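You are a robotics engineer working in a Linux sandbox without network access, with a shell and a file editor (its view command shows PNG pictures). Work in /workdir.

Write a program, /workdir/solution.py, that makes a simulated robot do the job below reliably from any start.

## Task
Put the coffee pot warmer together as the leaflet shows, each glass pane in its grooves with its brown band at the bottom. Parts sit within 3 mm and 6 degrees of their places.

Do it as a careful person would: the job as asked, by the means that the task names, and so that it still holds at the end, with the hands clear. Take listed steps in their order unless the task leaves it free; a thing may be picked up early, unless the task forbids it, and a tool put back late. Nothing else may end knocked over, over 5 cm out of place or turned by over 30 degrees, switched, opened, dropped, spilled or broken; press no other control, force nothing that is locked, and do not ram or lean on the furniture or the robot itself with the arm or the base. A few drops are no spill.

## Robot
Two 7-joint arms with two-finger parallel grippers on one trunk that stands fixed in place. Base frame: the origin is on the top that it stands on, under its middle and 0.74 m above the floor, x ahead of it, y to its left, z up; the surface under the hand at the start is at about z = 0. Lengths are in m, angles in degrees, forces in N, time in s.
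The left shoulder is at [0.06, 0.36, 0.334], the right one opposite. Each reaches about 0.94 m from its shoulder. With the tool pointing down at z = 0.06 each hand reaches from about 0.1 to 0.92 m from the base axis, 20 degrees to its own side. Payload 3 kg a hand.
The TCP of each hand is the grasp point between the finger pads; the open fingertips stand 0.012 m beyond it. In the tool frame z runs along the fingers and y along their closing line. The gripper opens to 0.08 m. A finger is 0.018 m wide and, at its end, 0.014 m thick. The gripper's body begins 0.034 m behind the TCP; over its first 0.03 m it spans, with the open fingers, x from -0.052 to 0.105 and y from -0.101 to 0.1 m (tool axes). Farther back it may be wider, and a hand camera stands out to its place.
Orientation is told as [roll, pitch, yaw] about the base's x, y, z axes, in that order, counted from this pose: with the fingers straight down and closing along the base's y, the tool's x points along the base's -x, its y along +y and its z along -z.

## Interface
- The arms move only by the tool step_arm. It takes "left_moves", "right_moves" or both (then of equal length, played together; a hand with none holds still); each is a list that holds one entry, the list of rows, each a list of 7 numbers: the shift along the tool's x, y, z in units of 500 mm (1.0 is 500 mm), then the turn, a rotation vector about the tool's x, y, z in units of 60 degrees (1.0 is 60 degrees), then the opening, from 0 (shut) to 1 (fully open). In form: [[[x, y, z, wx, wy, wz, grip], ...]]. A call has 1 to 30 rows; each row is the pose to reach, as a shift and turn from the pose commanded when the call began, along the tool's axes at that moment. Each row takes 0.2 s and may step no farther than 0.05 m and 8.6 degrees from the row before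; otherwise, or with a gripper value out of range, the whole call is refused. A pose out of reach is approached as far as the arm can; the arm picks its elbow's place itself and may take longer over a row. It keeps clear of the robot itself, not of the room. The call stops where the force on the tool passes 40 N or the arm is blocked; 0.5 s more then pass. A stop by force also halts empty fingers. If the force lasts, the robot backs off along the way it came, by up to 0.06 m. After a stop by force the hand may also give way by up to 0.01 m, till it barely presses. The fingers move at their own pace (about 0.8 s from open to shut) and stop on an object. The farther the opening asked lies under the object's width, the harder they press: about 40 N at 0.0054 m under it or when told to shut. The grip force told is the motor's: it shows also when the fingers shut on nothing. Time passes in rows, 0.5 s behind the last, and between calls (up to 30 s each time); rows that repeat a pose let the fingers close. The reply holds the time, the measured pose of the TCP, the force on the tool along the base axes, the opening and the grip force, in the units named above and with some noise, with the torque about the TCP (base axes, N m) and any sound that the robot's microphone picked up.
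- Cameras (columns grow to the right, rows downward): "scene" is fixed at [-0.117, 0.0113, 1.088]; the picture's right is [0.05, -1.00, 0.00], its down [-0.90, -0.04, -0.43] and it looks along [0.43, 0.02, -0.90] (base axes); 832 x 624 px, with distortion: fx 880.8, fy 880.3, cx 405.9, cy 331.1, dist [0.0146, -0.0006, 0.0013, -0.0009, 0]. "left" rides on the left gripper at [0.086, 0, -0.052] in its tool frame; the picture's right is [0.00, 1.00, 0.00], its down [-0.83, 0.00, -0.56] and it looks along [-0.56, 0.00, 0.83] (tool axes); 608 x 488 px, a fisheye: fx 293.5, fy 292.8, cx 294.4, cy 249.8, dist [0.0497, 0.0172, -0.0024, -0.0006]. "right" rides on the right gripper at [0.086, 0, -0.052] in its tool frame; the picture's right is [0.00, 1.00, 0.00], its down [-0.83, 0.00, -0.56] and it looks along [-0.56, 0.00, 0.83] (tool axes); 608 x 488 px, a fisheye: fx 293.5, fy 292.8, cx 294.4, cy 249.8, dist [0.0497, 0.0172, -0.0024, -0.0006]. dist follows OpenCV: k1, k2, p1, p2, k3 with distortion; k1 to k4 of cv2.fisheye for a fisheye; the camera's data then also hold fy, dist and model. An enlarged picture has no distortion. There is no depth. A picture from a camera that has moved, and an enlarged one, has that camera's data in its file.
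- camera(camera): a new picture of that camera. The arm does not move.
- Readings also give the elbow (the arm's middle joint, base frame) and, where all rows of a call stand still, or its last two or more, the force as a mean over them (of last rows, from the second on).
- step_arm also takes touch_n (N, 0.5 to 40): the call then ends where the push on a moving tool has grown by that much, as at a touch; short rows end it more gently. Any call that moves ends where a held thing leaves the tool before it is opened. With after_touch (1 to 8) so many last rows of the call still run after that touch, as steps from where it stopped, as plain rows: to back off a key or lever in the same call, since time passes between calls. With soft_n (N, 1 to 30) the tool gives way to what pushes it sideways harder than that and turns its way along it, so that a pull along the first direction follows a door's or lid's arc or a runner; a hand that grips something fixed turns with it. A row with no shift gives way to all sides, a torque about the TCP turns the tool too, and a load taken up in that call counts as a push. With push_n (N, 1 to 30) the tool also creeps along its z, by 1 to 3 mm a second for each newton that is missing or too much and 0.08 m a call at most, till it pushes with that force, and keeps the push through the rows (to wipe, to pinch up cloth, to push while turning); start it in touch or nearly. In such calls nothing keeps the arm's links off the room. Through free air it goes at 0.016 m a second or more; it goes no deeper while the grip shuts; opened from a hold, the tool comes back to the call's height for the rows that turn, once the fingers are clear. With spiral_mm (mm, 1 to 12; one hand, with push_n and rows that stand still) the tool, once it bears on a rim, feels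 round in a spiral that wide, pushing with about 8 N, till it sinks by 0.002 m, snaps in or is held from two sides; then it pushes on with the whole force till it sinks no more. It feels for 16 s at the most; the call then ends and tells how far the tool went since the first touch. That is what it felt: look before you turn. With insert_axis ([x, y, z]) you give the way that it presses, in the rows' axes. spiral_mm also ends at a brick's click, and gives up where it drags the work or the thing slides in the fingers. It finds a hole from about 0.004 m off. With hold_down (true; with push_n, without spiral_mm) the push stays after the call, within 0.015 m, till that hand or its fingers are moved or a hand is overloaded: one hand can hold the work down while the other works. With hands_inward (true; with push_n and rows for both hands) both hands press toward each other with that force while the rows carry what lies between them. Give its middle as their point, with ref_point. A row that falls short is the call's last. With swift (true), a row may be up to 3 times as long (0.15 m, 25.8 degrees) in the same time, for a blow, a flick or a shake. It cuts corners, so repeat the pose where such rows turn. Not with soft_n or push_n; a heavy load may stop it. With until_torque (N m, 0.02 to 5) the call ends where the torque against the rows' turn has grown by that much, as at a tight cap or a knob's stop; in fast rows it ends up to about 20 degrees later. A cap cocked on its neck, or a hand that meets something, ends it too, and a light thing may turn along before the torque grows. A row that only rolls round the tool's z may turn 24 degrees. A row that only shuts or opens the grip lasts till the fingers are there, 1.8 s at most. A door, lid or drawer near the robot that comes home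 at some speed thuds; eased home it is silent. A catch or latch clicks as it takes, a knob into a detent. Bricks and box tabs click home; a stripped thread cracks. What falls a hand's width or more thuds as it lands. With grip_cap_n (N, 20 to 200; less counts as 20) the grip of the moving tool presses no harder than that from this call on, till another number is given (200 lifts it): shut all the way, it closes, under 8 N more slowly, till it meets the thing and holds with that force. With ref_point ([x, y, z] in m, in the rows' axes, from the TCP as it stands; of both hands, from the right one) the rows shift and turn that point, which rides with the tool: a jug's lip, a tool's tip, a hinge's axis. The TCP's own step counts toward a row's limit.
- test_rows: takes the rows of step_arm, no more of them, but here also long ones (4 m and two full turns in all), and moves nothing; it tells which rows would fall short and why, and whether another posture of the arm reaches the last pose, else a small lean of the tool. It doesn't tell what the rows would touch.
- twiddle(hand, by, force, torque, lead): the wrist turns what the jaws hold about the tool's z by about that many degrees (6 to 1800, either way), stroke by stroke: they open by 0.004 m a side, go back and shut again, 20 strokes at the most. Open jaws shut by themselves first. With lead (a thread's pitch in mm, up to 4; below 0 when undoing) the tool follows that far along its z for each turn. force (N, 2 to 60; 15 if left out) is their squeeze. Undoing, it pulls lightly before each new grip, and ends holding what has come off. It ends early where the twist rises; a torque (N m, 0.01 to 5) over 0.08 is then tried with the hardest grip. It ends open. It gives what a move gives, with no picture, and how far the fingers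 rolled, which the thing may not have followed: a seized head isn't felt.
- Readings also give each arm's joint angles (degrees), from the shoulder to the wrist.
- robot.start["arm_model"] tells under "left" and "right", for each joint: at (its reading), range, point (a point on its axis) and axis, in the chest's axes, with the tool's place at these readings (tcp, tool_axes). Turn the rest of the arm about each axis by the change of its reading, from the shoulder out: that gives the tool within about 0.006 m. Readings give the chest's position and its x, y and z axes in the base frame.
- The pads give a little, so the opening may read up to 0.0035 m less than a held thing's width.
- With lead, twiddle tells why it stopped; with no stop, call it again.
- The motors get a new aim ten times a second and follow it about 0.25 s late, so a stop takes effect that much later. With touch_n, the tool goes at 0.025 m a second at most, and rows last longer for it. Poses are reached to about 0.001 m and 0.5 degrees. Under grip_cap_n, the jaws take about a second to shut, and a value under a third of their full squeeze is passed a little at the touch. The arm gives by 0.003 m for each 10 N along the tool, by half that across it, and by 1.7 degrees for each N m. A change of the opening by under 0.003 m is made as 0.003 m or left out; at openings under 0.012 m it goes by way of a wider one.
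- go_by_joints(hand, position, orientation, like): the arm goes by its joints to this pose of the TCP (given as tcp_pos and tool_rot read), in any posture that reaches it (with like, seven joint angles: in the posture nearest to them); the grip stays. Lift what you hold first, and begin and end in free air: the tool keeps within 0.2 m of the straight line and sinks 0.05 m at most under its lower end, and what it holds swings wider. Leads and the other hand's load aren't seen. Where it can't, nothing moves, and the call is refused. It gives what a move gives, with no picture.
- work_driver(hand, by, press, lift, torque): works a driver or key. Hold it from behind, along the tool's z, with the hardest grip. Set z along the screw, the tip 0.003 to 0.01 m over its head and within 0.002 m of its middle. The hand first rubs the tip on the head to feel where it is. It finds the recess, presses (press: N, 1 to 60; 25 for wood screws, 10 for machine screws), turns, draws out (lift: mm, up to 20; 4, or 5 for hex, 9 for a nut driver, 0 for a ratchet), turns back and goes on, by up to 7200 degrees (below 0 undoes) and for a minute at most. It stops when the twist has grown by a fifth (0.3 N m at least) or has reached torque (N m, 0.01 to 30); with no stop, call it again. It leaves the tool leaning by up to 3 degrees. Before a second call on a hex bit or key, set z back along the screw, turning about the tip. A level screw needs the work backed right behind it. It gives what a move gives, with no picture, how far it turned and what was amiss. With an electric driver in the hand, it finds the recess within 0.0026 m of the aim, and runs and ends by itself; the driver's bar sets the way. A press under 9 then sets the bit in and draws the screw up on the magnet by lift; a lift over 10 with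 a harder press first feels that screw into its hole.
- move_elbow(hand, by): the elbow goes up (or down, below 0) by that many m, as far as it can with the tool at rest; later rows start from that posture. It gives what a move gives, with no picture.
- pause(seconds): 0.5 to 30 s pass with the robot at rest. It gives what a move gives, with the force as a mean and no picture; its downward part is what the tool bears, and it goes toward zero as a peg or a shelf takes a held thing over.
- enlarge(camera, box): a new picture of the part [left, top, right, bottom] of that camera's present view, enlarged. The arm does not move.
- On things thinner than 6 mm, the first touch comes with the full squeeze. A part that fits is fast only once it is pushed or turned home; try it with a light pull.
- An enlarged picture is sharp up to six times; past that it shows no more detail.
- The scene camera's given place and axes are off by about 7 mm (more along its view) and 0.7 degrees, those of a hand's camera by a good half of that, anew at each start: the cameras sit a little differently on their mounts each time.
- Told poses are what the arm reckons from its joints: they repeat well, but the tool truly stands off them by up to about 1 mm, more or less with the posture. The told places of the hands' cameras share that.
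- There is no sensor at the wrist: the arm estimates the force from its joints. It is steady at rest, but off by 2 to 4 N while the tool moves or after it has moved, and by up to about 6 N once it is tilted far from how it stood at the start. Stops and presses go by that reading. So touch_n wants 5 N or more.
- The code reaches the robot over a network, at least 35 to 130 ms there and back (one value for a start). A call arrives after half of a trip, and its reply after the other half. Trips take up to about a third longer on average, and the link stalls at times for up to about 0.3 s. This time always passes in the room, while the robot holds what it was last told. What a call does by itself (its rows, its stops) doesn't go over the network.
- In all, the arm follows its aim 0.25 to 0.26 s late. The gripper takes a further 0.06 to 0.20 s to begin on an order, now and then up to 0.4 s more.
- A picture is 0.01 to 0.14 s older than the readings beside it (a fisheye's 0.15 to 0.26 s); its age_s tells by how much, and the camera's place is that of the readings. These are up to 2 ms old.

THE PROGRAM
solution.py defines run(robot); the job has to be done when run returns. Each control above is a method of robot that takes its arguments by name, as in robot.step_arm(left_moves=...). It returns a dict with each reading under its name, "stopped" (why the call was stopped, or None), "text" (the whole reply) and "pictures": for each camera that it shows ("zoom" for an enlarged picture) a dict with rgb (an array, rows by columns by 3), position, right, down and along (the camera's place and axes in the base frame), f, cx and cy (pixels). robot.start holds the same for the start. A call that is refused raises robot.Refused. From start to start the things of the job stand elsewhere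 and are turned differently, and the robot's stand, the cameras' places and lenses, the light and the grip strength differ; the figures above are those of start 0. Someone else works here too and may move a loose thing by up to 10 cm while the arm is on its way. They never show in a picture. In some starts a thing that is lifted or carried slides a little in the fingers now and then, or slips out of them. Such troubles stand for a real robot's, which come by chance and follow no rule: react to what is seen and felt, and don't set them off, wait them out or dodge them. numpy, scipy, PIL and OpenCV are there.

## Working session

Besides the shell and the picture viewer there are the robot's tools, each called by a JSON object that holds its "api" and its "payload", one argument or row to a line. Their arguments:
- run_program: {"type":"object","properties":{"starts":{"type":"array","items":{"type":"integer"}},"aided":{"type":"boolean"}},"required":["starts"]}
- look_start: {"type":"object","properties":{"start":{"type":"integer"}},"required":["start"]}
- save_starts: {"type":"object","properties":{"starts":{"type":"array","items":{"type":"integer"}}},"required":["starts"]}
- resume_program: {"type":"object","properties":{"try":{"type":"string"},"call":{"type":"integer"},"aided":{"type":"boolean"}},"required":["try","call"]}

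Start 0 reads:
time: 0.0
left_tcp_pos: [0.5395, 0.4088, 0.3012]
left_tool_rot: [0.0, 0.0, 0.0]
left_contact_force: [0.0, 0.0, 0.0]
left_torque: [0.0, 0.0, 0.0]
left_gripper_width: 0.08
left_grasp_force: 0.1
left_joint angles: [-5.9, -9.2, 0.1, 133.9, 0.0, 55.3, -5.9]
left_elbow: [0.091, 0.3631, 0.6591]
right_tcp_pos: [0.529, -0.0545, 0.3287]
right_tool_rot: [0.0, 0.0, 0.0]
right_contact_force: [0.0, 0.0, 0.0]
right_torque: [0.0, 0.0, 0.0]
right_gripper_width: 0.08
right_grasp_force: 0.1
right_joint angles: [28.6, 2.3, 4.5, 116.2, -0.2, 61.5, 33.3]
right_elbow: [0.14, -0.3089, 0.6459]
chest position: [-0.0001, 0.0, 0.334]
chest axes: [[1.0, 0.0, 0.0], [0.0, 1.0, 0.0], [0.0, 0.0, 1.0]]
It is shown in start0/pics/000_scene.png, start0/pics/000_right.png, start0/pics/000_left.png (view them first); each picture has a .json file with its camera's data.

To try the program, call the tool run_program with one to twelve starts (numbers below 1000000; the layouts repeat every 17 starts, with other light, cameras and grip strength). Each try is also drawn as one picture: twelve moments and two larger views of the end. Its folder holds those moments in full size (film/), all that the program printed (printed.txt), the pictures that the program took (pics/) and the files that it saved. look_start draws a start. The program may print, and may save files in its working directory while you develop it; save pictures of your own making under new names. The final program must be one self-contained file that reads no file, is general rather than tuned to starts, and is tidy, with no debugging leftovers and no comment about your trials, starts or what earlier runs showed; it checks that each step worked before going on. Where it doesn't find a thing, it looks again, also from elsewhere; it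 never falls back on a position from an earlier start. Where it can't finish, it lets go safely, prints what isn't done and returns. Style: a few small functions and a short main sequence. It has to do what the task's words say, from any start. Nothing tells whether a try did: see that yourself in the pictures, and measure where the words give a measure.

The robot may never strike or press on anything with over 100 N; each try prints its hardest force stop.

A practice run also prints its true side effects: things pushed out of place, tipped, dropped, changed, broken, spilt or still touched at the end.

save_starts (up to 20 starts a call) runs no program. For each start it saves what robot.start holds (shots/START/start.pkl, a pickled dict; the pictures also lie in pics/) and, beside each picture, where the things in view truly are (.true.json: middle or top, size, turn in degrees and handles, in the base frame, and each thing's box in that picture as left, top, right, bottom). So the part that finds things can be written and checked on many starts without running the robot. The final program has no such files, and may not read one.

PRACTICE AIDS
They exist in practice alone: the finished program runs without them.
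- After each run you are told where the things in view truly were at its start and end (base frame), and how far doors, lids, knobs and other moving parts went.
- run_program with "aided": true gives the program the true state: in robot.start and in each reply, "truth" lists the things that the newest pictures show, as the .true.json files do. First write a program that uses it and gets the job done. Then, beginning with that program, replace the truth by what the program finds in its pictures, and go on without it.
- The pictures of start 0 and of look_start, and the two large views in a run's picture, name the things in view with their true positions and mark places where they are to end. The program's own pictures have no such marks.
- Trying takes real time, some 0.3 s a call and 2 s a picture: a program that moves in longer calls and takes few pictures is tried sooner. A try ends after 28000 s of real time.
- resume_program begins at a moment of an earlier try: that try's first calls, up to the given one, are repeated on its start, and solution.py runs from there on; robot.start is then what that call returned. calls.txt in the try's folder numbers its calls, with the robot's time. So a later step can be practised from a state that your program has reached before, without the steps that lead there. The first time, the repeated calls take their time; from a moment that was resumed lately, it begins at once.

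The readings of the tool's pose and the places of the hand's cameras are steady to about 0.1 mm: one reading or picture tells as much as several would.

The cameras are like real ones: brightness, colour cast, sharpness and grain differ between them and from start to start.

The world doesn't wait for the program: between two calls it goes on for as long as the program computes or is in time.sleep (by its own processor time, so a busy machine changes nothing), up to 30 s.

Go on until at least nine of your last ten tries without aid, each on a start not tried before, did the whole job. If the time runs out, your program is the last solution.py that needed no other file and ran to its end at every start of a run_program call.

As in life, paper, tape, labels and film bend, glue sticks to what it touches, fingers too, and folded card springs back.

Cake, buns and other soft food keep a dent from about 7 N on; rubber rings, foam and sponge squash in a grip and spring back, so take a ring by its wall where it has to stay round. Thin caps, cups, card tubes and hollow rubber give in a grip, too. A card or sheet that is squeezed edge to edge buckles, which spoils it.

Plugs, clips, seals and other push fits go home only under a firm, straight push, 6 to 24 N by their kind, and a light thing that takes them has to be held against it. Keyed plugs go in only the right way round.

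```bash
cd /workdir; ls -laR . | head -50; for f in start0/pics/*.json; do echo $f; cat $f; echo; done
```

```text
.:
total 16
drwxr-xr-x  4 agent agent 4096 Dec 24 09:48 .
drwxr-xr-x 22 root  root  4096 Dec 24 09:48 ..
drwxr-xr-x  2 agent agent 4096 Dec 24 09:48 pics
drwxr-xr-x  3 agent agent 4096 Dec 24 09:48 start0

./pics:
total 8
drwxr-xr-x 2 agent agent 4096 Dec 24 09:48 .
drwxr-xr-x 4 agent agent 4096 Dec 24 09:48 ..

./start0:
total 12
drwxr-xr-x 3 agent agent 4096 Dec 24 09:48 .
drwxr-xr-x 4 agent agent 4096 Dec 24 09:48 ..
drwxr-xr-x 2 agent agent 4096 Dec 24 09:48 pics

./start0/pics:
total 1592
drwxr-xr-x 2 agent agent   4096 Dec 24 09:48 .
drwxr-xr-x 3 agent agent   4096 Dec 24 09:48 ..
-rw-r--r-- 1 agent agent    273 Jan  1  1970 000_left.json
-rw-r--r-- 1 agent agent 427997 Jan  1  1970 000_left.png
-rw-r--r-- 1 agent agent    274 Jan  1  1970 000_right.json
-rw-r--r-- 1 agent agent 461363 Jan  1  1970 000_right.png
-rw-r--r-- 1 agent agent    275 Jan  1  1970 000_scene.json
-rw-r--r-- 1 agent agent 713629 Jan  1  1970 000_scene.png
start0/pics/000_left.json
{"position": [0.4536, 0.4091, 0.3531], "right": [0.0001, 1.0, -0.0004], "down": [0.8265, 0.0001, 0.5629], "along": [0.5629, -0.0004, -0.8265], "f": 293.5, "cx": 294.4, "cy": 249.8, "fy": 292.8, "dist": [0.0497, 0.0172, -0.0024, -0.0006], "model": "fisheye", "age_s": 0.177}
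start0/pics/000_right.json
{"position": [0.4422, -0.0543, 0.3794], "right": [-0.0002, 1.0, -0.001], "down": [0.8268, 0.0007, 0.5624], "along": [0.5624, -0.0007, -0.8268], "f": 293.5, "cx": 294.4, "cy": 249.8, "fy": 292.8, "dist": [0.0497, 0.0172, -0.0024, -0.0006], "model": "fisheye", "age_s": 0.212}
start0/pics/000_scene.json
{"position": [-0.117, 0.0113, 1.088], "right": [0.0477, -0.9989, 0.0], "down": [-0.9032, -0.0432, -0.427], "along": [0.4265, 0.0204, -0.9043], "f": 880.8, "cx": 405.9, "cy": 331.1, "fy": 880.3, "dist": [0.0146, -0.0006, 0.0013, -0.0009, 0], "model": "radial", "age_s": 0.035}
```

View /workdir/start0/pics/000_scene.png

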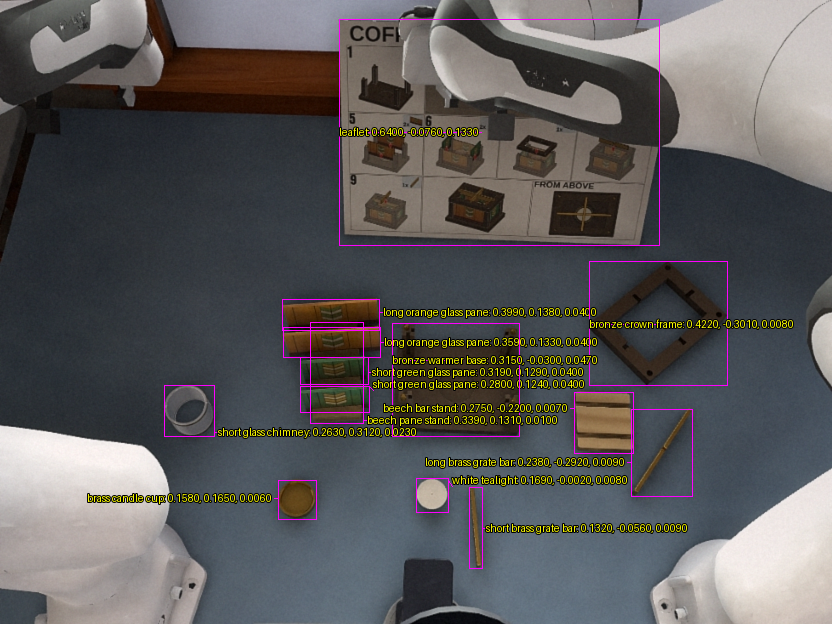

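View /workdir/start0/pics/000_right.png

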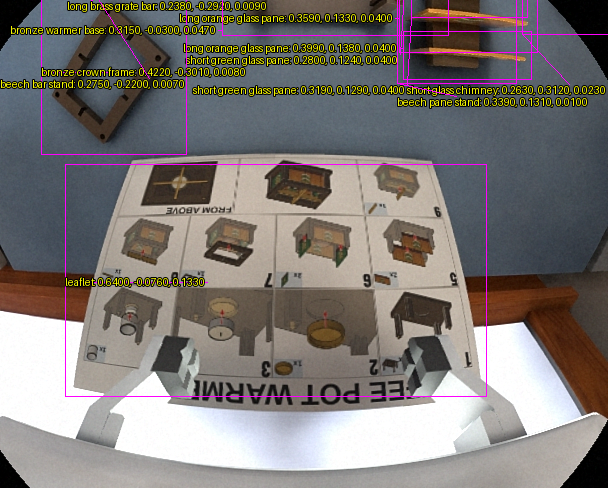

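View /workdir/start0/pics/000_left.png

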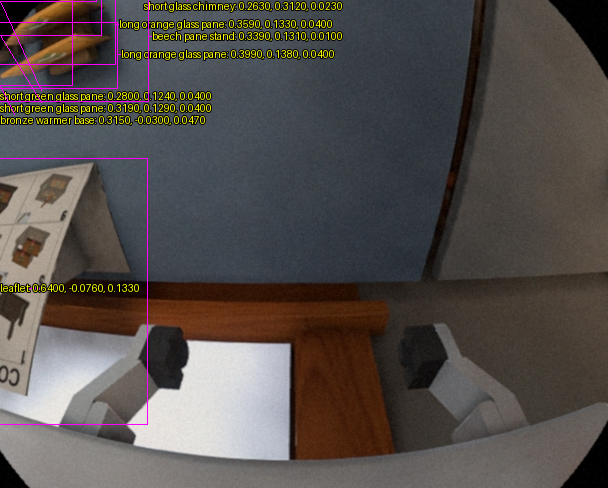

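{"api": "save_starts", "payload": {
  "starts": [0,1,2,3,4,5,6,7,8,9,10,11,12,13,14,15,16]
}}

```text
shots/0: start.pkl, pics/000_scene.true.json, pics/000_right.true.json, pics/000_left.true.json
shots/1: start.pkl, pics/000_scene.true.json, pics/000_right.true.json, pics/000_left.true.json
shots/2: start.pkl, pics/000_scene.true.json, pics/000_right.true.json, pics/000_left.true.json
shots/3: start.pkl, pics/000_scene.true.json, pics/000_right.true.json, pics/000_left.true.json
shots/4: start.pkl, pics/000_scene.true.json, pics/000_right.true.json, pics/000_left.true.json
shots/5: start.pkl, pics/000_scene.true.json, pics/000_right.true.json, pics/000_left.true.json
shots/6: start.pkl, pics/000_scene.true.json, pics/000_right.true.json, pics/000_left.true.json
shots/7: start.pkl, pics/000_scene.true.json, pics/000_right.true.json, pics/000_left.true.json
shots/8: start.pkl, pics/000_scene.true.json, pics/000_right.true.json, pics/000_left.true.json
shots/9: start.pkl, pics/000_scene.true.json, pics/000_right.true.json, pics/000_left.true.json
shots/10: start.pkl, pics/000_scene.true.json, pics/000_right.true.json, pics/000_left.true.json
shots/11: start.pkl, pics/000_scene.true.json, pics/000_right.true.json, pics/000_left.true.json
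shots/12: start.pkl, pics/000_scene.true.json, pics/000_right.true.json, pics/000_left.true.json
shots/13: start.pkl, pics/000_scene.true.json, pics/000_right.true.json, pics/000_left.true.json
shots/14: start.pkl, pics/000_scene.true.json, pics/000_right.true.json, pics/000_left.true.json
shots/15: start.pkl, pics/000_scene.true.json, pics/000_right.true.json, pics/000_left.true.json
shots/16: start.pkl, pics/000_scene.true.json, pics/000_right.true.json, pics/000_left.true.json
```

```bash
cd /workdir; nproc; free -g; python3 -c "import sys,cv2,numpy,scipy;print(sys.version,cv2.__version__,numpy.__version__,scipy.__version__)"; pip list 2>/dev/null | head -50
```

```text
2
               total        used        free      shared  buff/cache   available
Mem:               3           0           3           0           0           3
Swap:              0           0           0
3.13.15 (main, Aug  5 2026, 12:25:43) [GCC 15.3.0] 4.12.0 2.3.5 1.16.1
```

```bash
cd /workdir; cat shots/0/pics/000_scene.true.json; echo; python3 -c "
import pickle
d=pickle.load(open('shots/0/start.pkl','rb'))
for k,v in d.items():
    if k=='pictures':
        for c,p in v.items(): print(c,{a:(b if a!='rgb' else b.shape) for a,b in p.items()})
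    else: print(k,':',v)
"
```

```text
{"time_s": 0.0, "things": [{"name": "brass candle cup", "centre": [0.158, 0.165, 0.006], "size": [0.046, 0.046, 0.012], "yaw": -113.0, "tilt": 0, "foot_top_z": [0.0, 0.013], "box": [278, 480, 316, 519]}, {"name": "white tealight", "centre": [0.169, -0.002, 0.008], "size": [0.038, 0.038, 0.016], "yaw": 174.0, "tilt": 0, "foot_top_z": [0.0, 0.017], "box": [416, 478, 448, 512]}, {"name": "short glass chimney", "centre": [0.263, 0.312, 0.023], "size": [0.053, 0.053, 0.046], "yaw": -156.0, "tilt": 0, "foot_top_z": [0.0, 0.046], "box": [164, 385, 214, 436]}, {"name": "short green glass pane", "centre": [0.28, 0.124, 0.04], "size": [0.082, 0.004, 0.068], "yaw": -83.0, "tilt": 0, "foot_top_z": [0.006, 0.074], "box": [300, 386, 369, 412]}, {"name": "short green glass pane", "centre": [0.319, 0.129, 0.04], "size": [0.082, 0.004, 0.068], "yaw": -83.0, "tilt": 0, "foot_top_z": [0.006, 0.074], "box": [300, 357, 368, 384]}, {"name": "long orange glass pane", "centre": [0.359, 0.133, 0.04], "size": [0.122, 0.004, 0.068], "yaw": -83.0, "tilt": 0, "foot_top_z": [0.006, 0.074], "box": [283, 327, 380, 357]}, {"name": "long orange glass pane", "centre": [0.399, 0.138, 0.04], "size": [0.122, 0.004, 0.068], "yaw": -83.0, "tilt": 0, "foot_top_z": [0.006, 0.074], "box": [282, 299, 379, 330]}, {"name": "bronze crown frame", "centre": [0.422, -0.301, 0.008], "size": [0.15, 0.11, 0.016], "yaw": -48.0, "tilt": 0, "foot_top_z": [0.0, 0.016], "box": [589, 261, 727, 385]}, {"name": "long brass grate bar", "centre": [0.238, -0.292, 0.009], "size": [0.135, 0.005, 0.018], "yaw": -35.0, "tilt": 0, "foot_top_z": [0.0, 0.018], "box": [631, 409, 692, 496]}, {"name": "short brass grate bar", "centre": [0.132, -0.056, 0.009], "size": [0.095, 0.005, 0.018], "yaw": -174.0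, "tilt": 0, "foot_top_z": [0.0, 0.018], "box": [469, 487, 482, 568]}, {"name": "leaflet", "centre": [0.64, -0.076, 0.133], "size": [0.42, 0.193, 0.265], "yaw": -90.0, "tilt": 0, "foot_top_z": [0.0, 0.265], "box": [339, 19, 659, 245]}, {"name": "bronze warmer base", "centre": [0.315, -0.03, 0.047], "size": [0.162, 0.122, 0.093], "yaw": -90.0, "tilt": 0, "foot_top_z": [0.0, 0.093], "box": [392, 323, 519, 436]}, {"name": "beech pane stand", "centre": [0.339, 0.131, 0.01], "size": [0.064, 0.152, 0.02], "yaw": -83.0, "tilt": 0, "foot_top_z": [0.0, 0.02], "box": [310, 322, 363, 423]}, {"name": "beech bar stand", "centre": [0.275, -0.22, 0.007], "size": [0.07, 0.076, 0.014], "yaw": -90.0, "tilt": 0, "foot_top_z": [0.0, 0.014], "box": [574, 392, 633, 453]}]}
stopped : None
text : time: 0.0
left_tcp_pos: [0.5395, 0.4088, 0.3012]
left_tool_rot: [0.0, 0.0, 0.0]
left_contact_force: [0.0, 0.0, 0.0]
left_torque: [0.0, 0.0, 0.0]
left_gripper_width: 0.08
left_grasp_force: 0.1
left_joint angles: [-5.9, -9.2, 0.1, 133.9, 0.0, 55.3, -5.9]
left_elbow: [0.091, 0.3631, 0.6591]
right_tcp_pos: [0.529, -0.0545, 0.3287]
right_tool_rot: [0.0, 0.0, 0.0]
right_contact_force: [0.0, 0.0, 0.0]
right_torque: [0.0, 0.0, 0.0]
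right_gripper_width: 0.08
right_grasp_force: 0.1
right_joint angles: [28.6, 2.3, 4.5, 116.2, -0.2, 61.5, 33.3]
right_elbow: [0.14, -0.3089, 0.6459]
chest position: [-0.0001, 0.0, 0.334]
chest axes: [[1.0, 0.0, 0.0], [0.0, 1.0, 0.0], [0.0, 0.0, 1.0]]
time : 0.0
left_tcp_pos : [0.5395, 0.4088, 0.3012]
left_tool_rot : [0.0, 0.0, 0.0]
left_contact_force : [0.0, 0.0, 0.0]
left_torque : [0.0, 0.0, 0.0]
left_gripper_width : 0.08
left_grasp_force : 0.1
left_joint angles : [-5.9, -9.2, 0.1, 133.9, 0.0, 55.3, -5.9]
left_elbow : [0.091, 0.3631, 0.6591]
right_tcp_pos : [0.529, -0.0545, 0.3287]
right_tool_rot : [0.0, 0.0, 0.0]
right_contact_force : [0.0, 0.0, 0.0]
right_torque : [0.0, 0.0, 0.0]
right_gripper_width : 0.08
right_grasp_force : 0.1
right_joint angles : [28.6, 2.3, 4.5, 116.2, -0.2, 61.5, 33.3]
right_elbow : [0.14, -0.3089, 0.6459]
chest position : [-0.0001, 0.0, 0.334]
chest axes : [[1.0, 0.0, 0.0], [0.0, 1.0, 0.0], [0.0, 0.0, 1.0]]
scene {'position': array([-0.117 ,  0.0113,  1.088 ]), 'right': array([ 0.0477, -0.9989,  0.    ]), 'down': array([-0.9032, -0.0432, -0.427 ]), 'along': array([ 0.4265,  0.0204, -0.9043]), 'f': 880.8, 'cx': 405.9, 'cy': 331.1, 'fy': 880.3, 'dist': array([ 0.0146, -0.0006,  0.0013, -0.0009,  0.    ]), 'model': 'radial', 'age_s': 0.035, 'rgb': (624, 832, 3)}
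right {'position': array([ 0.4422, -0.0543,  0.3794]), 'right': array([-2.e-04,  1.e+00, -1.e-03]), 'down': array([8.268e-01, 7.000e-04, 5.624e-01]), 'along': array([ 5.624e-01, -7.000e-04, -8.268e-01]), 'f': 293.5, 'cx': 294.4, 'cy': 249.8, 'fy': 292.8, 'dist': array([ 0.0497,  0.0172, -0.0024, -0.0006]), 'model': 'fisheye', 'age_s': 0.212, 'rgb': (488, 608, 3)}
left {'position': array([0.4536, 0.4091, 0.3531]), 'right': array([ 1.e-04,  1.e+00, -4.e-04]), 'down': array([8.265e-01, 1.000e-04, 5.629e-01]), 'along': array([ 5.629e-01, -4.000e-04, -8.265e-01]), 'f': 293.5, 'cx': 294.4, 'cy': 249.8, 'fy': 292.8, 'dist': array([ 0.0497,  0.0172, -0.0024, -0.0006]), 'model': 'fisheye', 'age_s': 0.177, 'rgb': (488, 608, 3)}
arm_model : {'left': {'at': [-5.89, -9.18, 0.08, 133.89, 0.0, 55.25, -5.86], 'range': [[-164.0, 164.0], [-99.0, 99.0], [-164.0, 164.0], [6.0, 174.0], [-164.0, 164.0], [-33.0, 179.0], [-209.0, 119.0]], 'point': [[0.06, 0.36, 0.0], [0.06, 0.36, 0.0], [0.0099, 0.3548, 0.312], [0.0909, 0.3631, 0.3251], [0.4517, 0.3998, 0.1743], [0.4517, 0.3998, 0.1743], [0.5393, 0.4087, 0.0673]], 'axis': [[0.0, 0.0, -1.0], [-0.1026, 0.9947, 0.0], [0.1586, 0.0164, -0.9872], [-0.1012, 0.9949, 0.0002], [-0.8178, -0.0833, 0.5695], [-0.1012, 0.9949, 0.0002], [-0.0006, -0.0002, 1.0]], 'slides': [False, False, False, False, False, False, False], 'tcp': [0.5393, 0.4088, -0.0327], 'tool_axes': [[-1.0, 0.0008, -0.0006], [0.0008, 1.0, 0.0002], [0.0006, 0.0002, -1.0]]}, 'right': {'at': [28.6, 2.3, 4.54, 116.21, -0.24, 61.51, 33.28], 'range': [[-164.0, 164.0], [-99.0, 99.0], [-164.0, 164.0], [6.0, 174.0], [-164.0, 164.0], [-33.0, 179.0], [-209.0, 119.0]], 'point': [[0.06, -0.36, 0.0], [0.06, -0.36, 0.0], [0.0711, -0.3539, 0.3158], [0.1401, -0.3089, 0.3125], [0.4555, -0.1025, 0.2018], [0.4555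, -0.1025, 0.2018], [0.5291, -0.0543, 0.0947]], 'axis': [[0.0, 0.0, 1.0], [-0.4787, 0.878, 0.0], [0.0352, 0.0192, 0.9992], [-0.5467, 0.8373, 0.0032], [0.735, 0.4818, -0.4771], [-0.5484, 0.8362, -0.0005], [0.0002, -0.0006, -1.0]], 'slides': [False, False, False, False, False, False, False], 'tcp': [0.5291, -0.0544, -0.0053], 'tool_axes': [[-1.0, 0.0003, -0.0002], [0.0003, 1.0, -0.0006], [0.0002, -0.0006, -1.0]]}}
```

```bash
cd /workdir; mkdir -p tmp; python3 -c "
from PIL import Image
for k in range(0,17,4):
    im=Image.new('RGB',(832*2,624*2))
    for j in range(4):
        if k+j<17: im.paste(Image.open(f'shots/{k+j}/pics/000_scene.png'),((j%2)*832,(j//2)*624))
    im.save(f'tmp/m{k}.png')
"
```

```text
(no output)
```

View /workdir/tmp/m0.png

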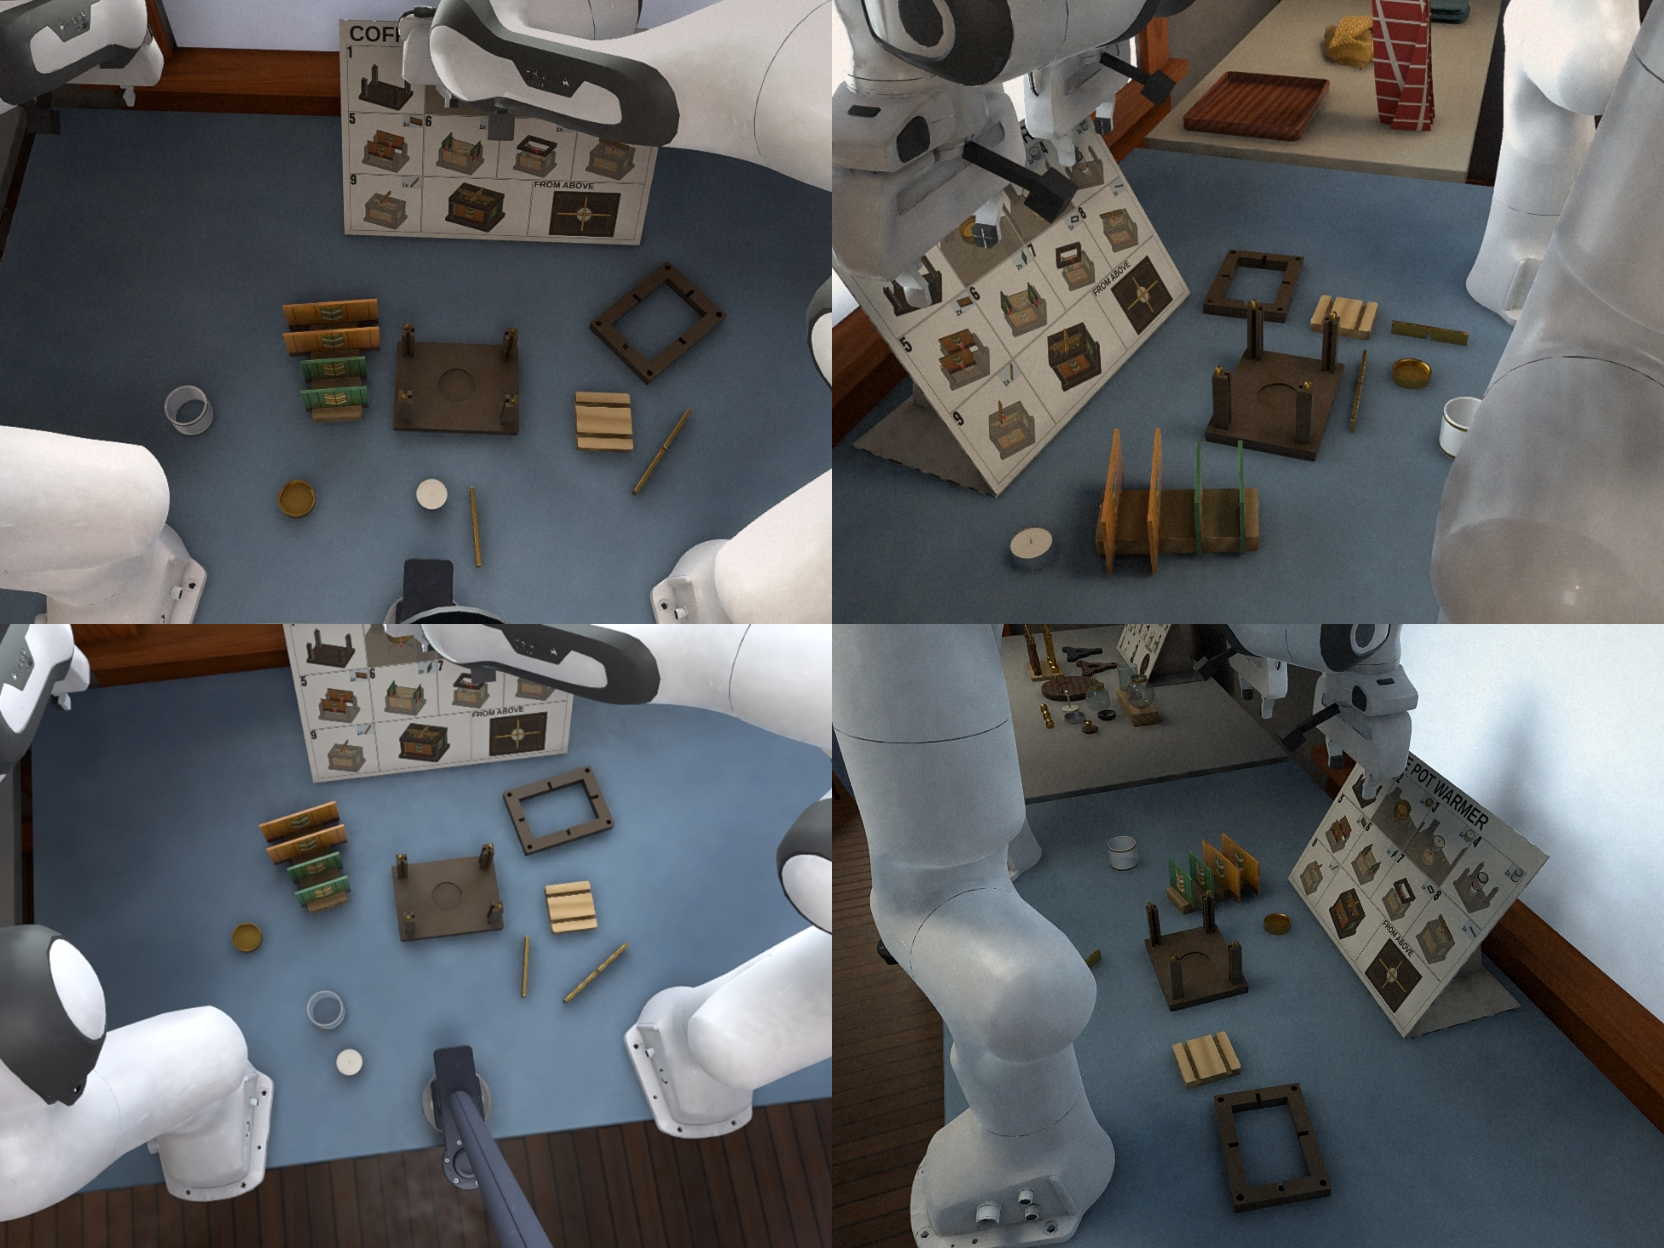

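View /workdir/tmp/m4.png

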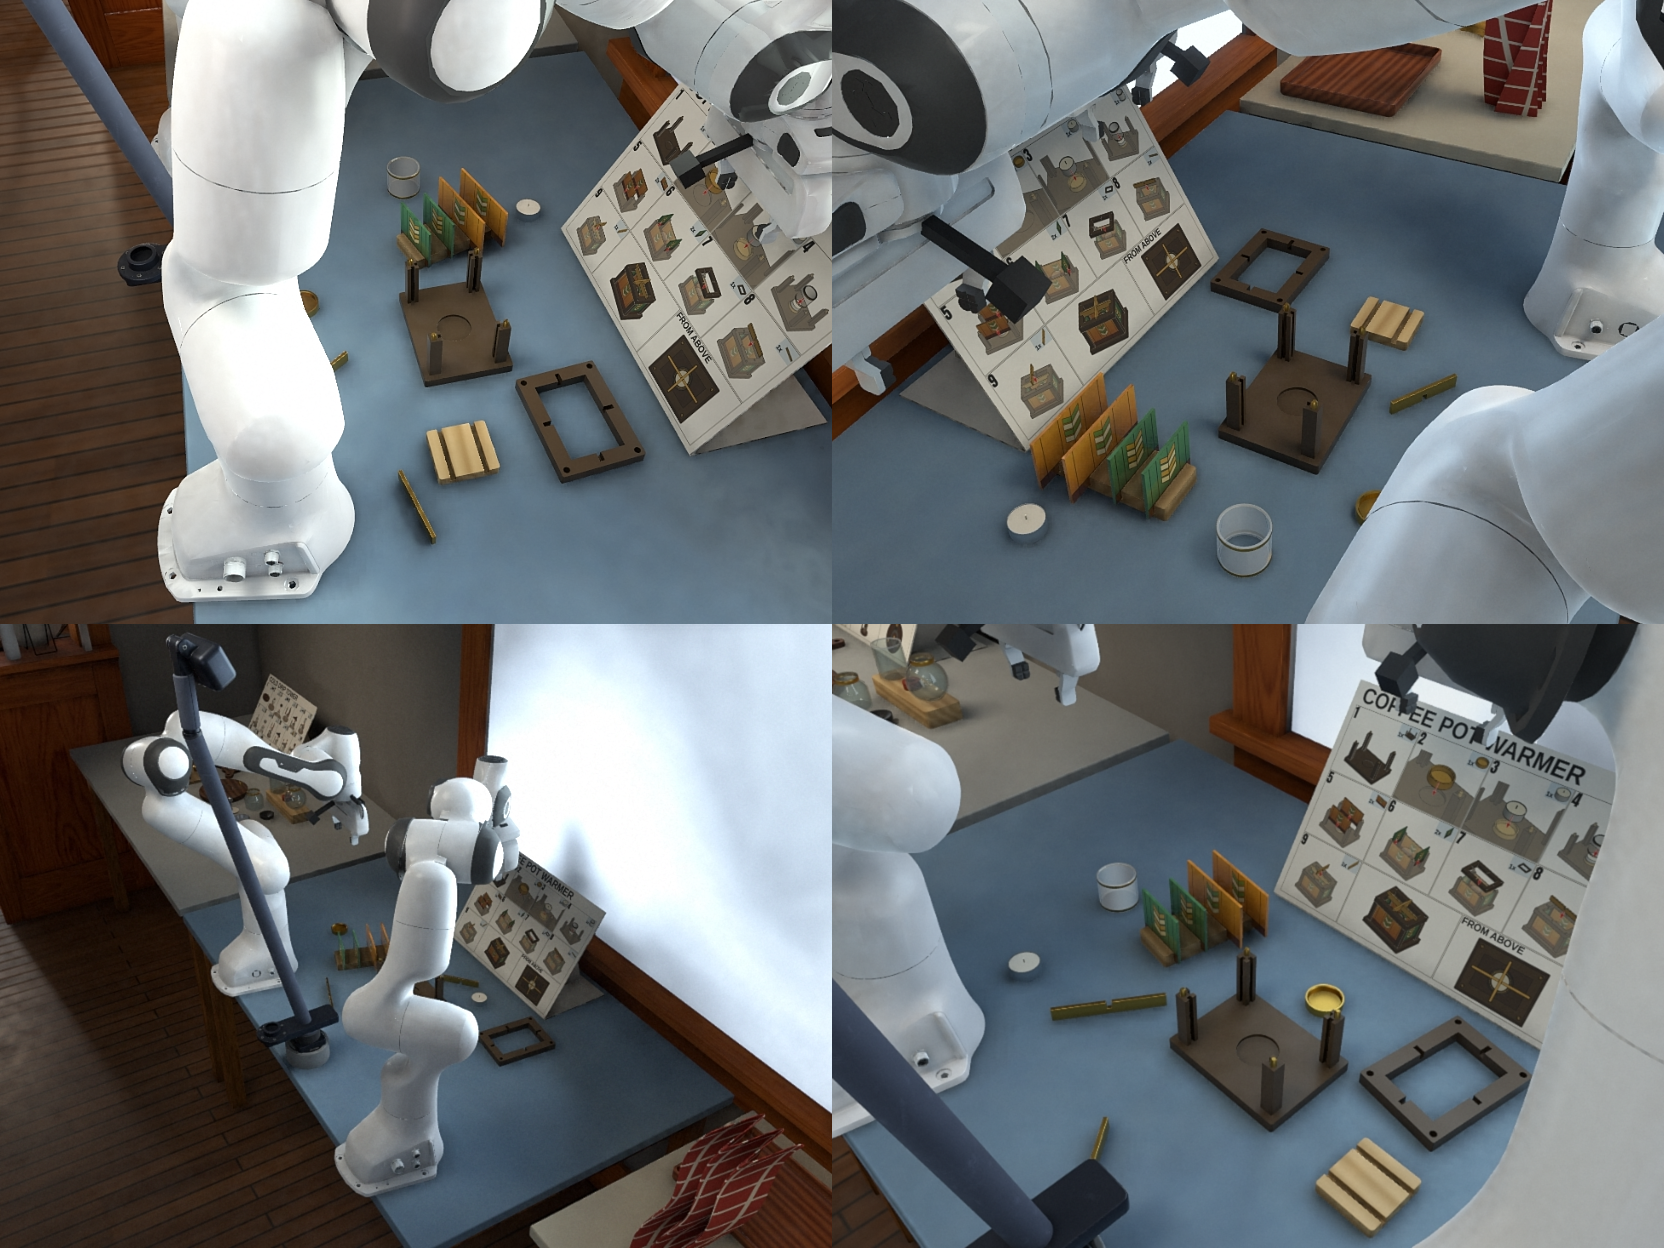

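```bash
cd /workdir; python3 -c "
import json,pickle
for s in range(17):
    t=json.load(open(f'shots/{s}/pics/000_scene.true.json'))['things']
    d=pickle.load(open(f'shots/{s}/start.pkl','rb'))
    print('---',s,d['left_tcp_pos'],d['right_tcp_pos'],d['pictures']['scene']['position'],d['chest position'])
    for x in t: print('  ',x['name'][:22].ljust(22),x['centre'],x['size'] if s<3 or 'stand' in x['name'] else '',x['yaw'],x['tilt'] or '')
" | cut -c1-120 | head -130
```

```text
--- 0 [0.5395, 0.4088, 0.3012] [0.529, -0.0545, 0.3287] [-0.117   0.0113  1.088 ] [-0.0001, 0.0, 0.334]
   brass candle cup       [0.158, 0.165, 0.006] [0.046, 0.046, 0.012] -113.0 
   white tealight         [0.169, -0.002, 0.008] [0.038, 0.038, 0.016] 174.0 
   short glass chimney    [0.263, 0.312, 0.023] [0.053, 0.053, 0.046] -156.0 
   short green glass pane [0.28, 0.124, 0.04] [0.082, 0.004, 0.068] -83.0 
   short green glass pane [0.319, 0.129, 0.04] [0.082, 0.004, 0.068] -83.0 
   long orange glass pane [0.359, 0.133, 0.04] [0.122, 0.004, 0.068] -83.0 
   long orange glass pane [0.399, 0.138, 0.04] [0.122, 0.004, 0.068] -83.0 
   bronze crown frame     [0.422, -0.301, 0.008] [0.15, 0.11, 0.016] -48.0 
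   long brass grate bar   [0.238, -0.292, 0.009] [0.135, 0.005, 0.018] -35.0 
   short brass grate bar  [0.132, -0.056, 0.009] [0.095, 0.005, 0.018] -174.0 
   leaflet                [0.64, -0.076, 0.133] [0.42, 0.193, 0.265] -90.0 
   bronze warmer base     [0.315, -0.03, 0.047] [0.162, 0.122, 0.093] -90.0 
   beech pane stand       [0.339, 0.131, 0.01] [0.064, 0.152, 0.02] -83.0 
   beech bar stand        [0.275, -0.22, 0.007] [0.07, 0.076, 0.014] -90.0 
--- 1 [0.5161, 0.2165, 0.2966] [0.5735, -0.1401, 0.2518] [0.1245 0.7323 0.6268] [0.0001, -0.0001, 0.334]
   brass candle cup       [0.176, -0.122, 0.006] [0.046, 0.046, 0.012] 169.0 
   white tealight         [0.479, 0.245, 0.008] [0.038, 0.038, 0.016] -81.0 
   short glass chimney    [0.106, -0.019, 0.023] [0.053, 0.053, 0.046] 33.0 
   short green glass pane [0.302, 0.158, 0.04] [0.082, 0.004, 0.068] -72.0 
   short green glass pane [0.341, 0.17, 0.04] [0.082, 0.004, 0.068] -72.0 
   long orange glass pane [0.379, 0.182, 0.04] [0.122, 0.004, 0.068] -72.0 
   long orange glass pane [0.417, 0.194, 0.04] [0.122, 0.004, 0.068] -72.0 
   bronze crown frame     [0.408, -0.266, 0.008] [0.15, 0.11, 0.016] -86.0 
   long brass grate bar   [0.23, -0.073, 0.009] [0.135, 0.005, 0.018] -86.0 
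   short brass grate bar  [0.166, -0.21, 0.009] [0.095, 0.005, 0.018] -1.0 
   leaflet                [0.613, -0.031, 0.133] [0.42, 0.193, 0.265] -98.0 
   beech pane stand       [0.36, 0.176, 0.01] [0.064, 0.152, 0.02] -72.0 
   bronze warmer base     [0.315, -0.03, 0.047] [0.162, 0.122, 0.093] -90.0 
   beech bar stand        [0.275, -0.22, 0.007] [0.07, 0.076, 0.014] -90.0 
--- 2 [0.5179, 0.4669, 0.3329] [0.5466, -0.0708, 0.3265] [-0.0081  0.0637  1.1054] [0.0002, 0.0001, 0.3341]
   brass candle cup       [0.29, 0.287, 0.006] [0.046, 0.046, 0.012] -101.0 
   white tealight         [0.078, 0.149, 0.008] [0.038, 0.038, 0.016] 104.0 
   short glass chimney    [0.158, 0.174, 0.023] [0.053, 0.053, 0.046] -162.0 
   short green glass pane [0.338, 0.159, 0.04] [0.082, 0.004, 0.068] -78.0 
   short green glass pane [0.377, 0.167, 0.04] [0.082, 0.004, 0.068] -78.0 
   long orange glass pane [0.416, 0.175, 0.04] [0.122, 0.004, 0.068] -78.0 
   long orange glass pane [0.455, 0.183, 0.04] [0.122, 0.004, 0.068] -78.0 
   bronze crown frame     [0.438, -0.228, 0.008] [0.15, 0.11, 0.016] 101.0 
   long brass grate bar   [0.167, -0.24, 0.009] [0.135, 0.005, 0.018] 125.0 
   short brass grate bar  [0.19, -0.134, 0.009] [0.095, 0.005, 0.018] 168.0 
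   leaflet                [0.634, -0.05, 0.133] [0.42, 0.193, 0.265] -90.0 
   bronze warmer base     [0.315, -0.03, 0.047] [0.162, 0.122, 0.093] -90.0 
   beech pane stand       [0.397, 0.171, 0.01] [0.064, 0.152, 0.02] -78.0 
   beech bar stand        [0.275, -0.22, 0.007] [0.07, 0.076, 0.014] -90.0 
--- 3 [0.5511, 0.2791, 0.2657] [0.5527, -0.0874, 0.2884] [ 0.1223 -0.8479  0.6902] [0.0001, -0.0001, 0.3341]
   brass candle cup       [0.475, -0.028, 0.006]  -157.0 
   short glass chimney    [0.275, 0.256, 0.023]  28.0 
   short green glass pane [0.344, 0.093, 0.04]  -77.0 
   short green glass pane [0.383, 0.101, 0.04]  -77.0 
   long orange glass pane [0.422, 0.11, 0.04]  -77.0 
   long orange glass pane [0.461, 0.119, 0.04]  -77.0 
   bronze crown frame     [0.306, -0.42, 0.008]  -99.0 
   long brass grate bar   [0.132, -0.049, 0.009]  43.0 
   leaflet                [0.64, -0.116, 0.133]  -90.0 
   beech pane stand       [0.403, 0.106, 0.01] [0.064, 0.152, 0.02] -77.0 
   bronze warmer base     [0.315, -0.08, 0.047]  -90.0 
   beech bar stand        [0.275, -0.27, 0.007] [0.07, 0.076, 0.014] -90.0 
--- 4 [0.6322, 0.2893, 0.3125] [0.6285, -0.2128, 0.2475] [ 0.1027 -0.7856  0.8391] [0.0001, -0.0, 0.334]
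   brass candle cup       [0.116, -0.034, 0.006]  146.0 
   white tealight         [0.494, 0.083, 0.008]  -171.0 
   short glass chimney    [0.315, 0.189, 0.023]  5.0 
   short green glass pane [0.299, 0.036, 0.04]  -72.0 
   short green glass pane [0.337, 0.048, 0.04]  -72.0 
   long orange glass pane [0.375, 0.06, 0.04]  -72.0 
   long orange glass pane [0.413, 0.072, 0.04]  -72.0 
   bronze crown frame     [0.431, -0.307, 0.008]  -86.0 
   long brass grate bar   [0.106, -0.179, 0.009]  -146.0 
   short brass grate bar  [0.203, -0.38, 0.009]  102.0 
   leaflet                [0.636, -0.172, 0.133]  -88.0 
   bronze warmer base     [0.315, -0.13, 0.047]  -90.0 
   beech bar stand        [0.275, -0.32, 0.007] [0.07, 0.076, 0.014] -90.0 
   beech pane stand       [0.356, 0.054, 0.01] [0.064, 0.152, 0.02] -72.0 
--- 5 [0.4383, 0.3332, 0.3395] [0.5556, -0.0731, 0.3044] [0.0323 0.641  0.7168] [0.0001, 0.0001, 0.3341]
   brass candle cup       [0.178, 0.072, 0.006]  -21.0 
   white tealight         [0.485, 0.248, 0.008]  105.0 
   short glass chimney    [0.277, 0.177, 0.023]  -145.0 
   short green glass pane [0.381, 0.146, 0.04]  -91.0 
   short green glass pane [0.421, 0.145, 0.04]  -91.0 
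   long orange glass pane [0.461, 0.144, 0.04]  -91.0 
   long orange glass pane [0.501, 0.144, 0.04]  -91.0 
   bronze crown frame     [0.459, -0.259, 0.008]  -92.0 
   short brass grate bar  [0.191, -0.113, 0.009]  57.0 
   leaflet                [0.641, -0.046, 0.133]  -92.0 
   bronze warmer base     [0.315, -0.03, 0.047]  -90.0 
   beech pane stand       [0.441, 0.145, 0.01] [0.064, 0.152, 0.02] -91.0 
   beech bar stand        [0.275, -0.22, 0.007] [0.07, 0.076, 0.014] -90.0 
--- 6 [0.338, 0.4444, 0.2866] [0.5505, 0.1011, 0.2929] [-0.5699 -1.4111  1.39  ] [-0.0, -0.0001, 0.3339]
   brass candle cup       [0.292, 0.417, 0.006]  -54.0 
   white tealight         [0.451, -0.039, 0.008]  -156.0 
   short glass chimney    [0.478, 0.323, 0.023]  179.0 
   short green glass pane [0.23, 0.28, 0.04]  -108.0 
   short green glass pane [0.268, 0.268, 0.04]  -108.0 
   long orange glass pane [0.306, 0.256, 0.04]  -108.0 
   long orange glass pane [0.344, 0.244, 0.04]  -108.0 
   bronze crown frame     [0.441, -0.209, 0.008]  -6.0 
   long brass grate bar   [0.136, 0.16, 0.009]  71.0 
   short brass grate bar  [0.453, 0.047, 0.009]  -49.0 
   leaflet                [0.644, 0.034, 0.133]  -90.0 
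   beech pane stand       [0.287, 0.262, 0.01] [0.064, 0.152, 0.02] -108.0 
   bronze warmer base     [0.315, 0.07, 0.047]  -90.0 
--- 7 [0.3523, 0.4706, 0.3011] [0.5528, 0.0565, 0.3337] [-0.1028 -0.3386  0.6895] [-0.0, -0.0, 0.334]
   brass candle cup       [0.432, 0.074, 0.006]  -64.0 
   white tealight         [0.206, 0.37, 0.008]  -15.0 
   short glass chimney    [0.378, 0.404, 0.023]  63.0 
   short green glass pane [0.356, 0.284, 0.04]  -99.0 
   short green glass pane [0.396, 0.278, 0.04]  -99.0 
   long orange glass pane [0.435, 0.272, 0.04]  -99.0 
   long orange glass pane [0.475, 0.265, 0.04]  -99.0 
   bronze crown frame     [0.437, -0.095, 0.008]  -9.0 
   long brass grate bar   [0.24, 0.241, 0.009]  147.0 
   short brass grate bar  [0.101, 0.081, 0.009]  -141.0 
   leaflet                [0.644, 0.06, 0.133]  -89.0 
   beech pane stand       [0.415, 0.275, 0.01] [0.064, 0.152, 0.02] -99.0 
   bronze warmer base     [0.315, 0.07, 0.047]  -90.0 
--- 8 [0.5809, 0.2489, 0.3269] [0.6093, -0.2862, 0.3066] [0.0568 0.6646 0.6917] [-0.0002, 0.0, 0.334]
   brass candle cup       [0.16, 0.094, 0.006]  136.0 
   white tealight         [0.467, -0.103, 0.008]  -20.0 
   short glass chimney    [0.26, 0.02, 0.023]  85.0 
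   short green glass pane [0.326, 0.038, 0.04]  -83.0 
   short green glass pane [0.365, 0.043, 0.04]  -83.0 
   long orange glass pane [0.405, 0.048, 0.04]  -83.0 
   long orange glass pane [0.445, 0.053, 0.04]  -83.0 
   bronze crown frame     [0.412, -0.329, 0.008]  -91.0 
   long brass grate bar   [0.404, -0.159, 0.009]  81.0 
   short brass grate bar  [0.328, -0.297, 0.009]  90.0 
   leaflet                [0.615, -0.132, 0.133]  -90.0 
   beech pane stand       [0.385, 0.045, 0.01] [0.064, 0.152, 0.02] -83.0 
   bronze warmer base     [0.315, -0.13, 0.047]  -90.0 
--- 9 [0.4861, 0.3132, 0.2955] [0.5117, -0.2053, 0.2802] [-0.0454  0.0246  1.0594] [-0.0002, -0.0001, 0.3341]
```

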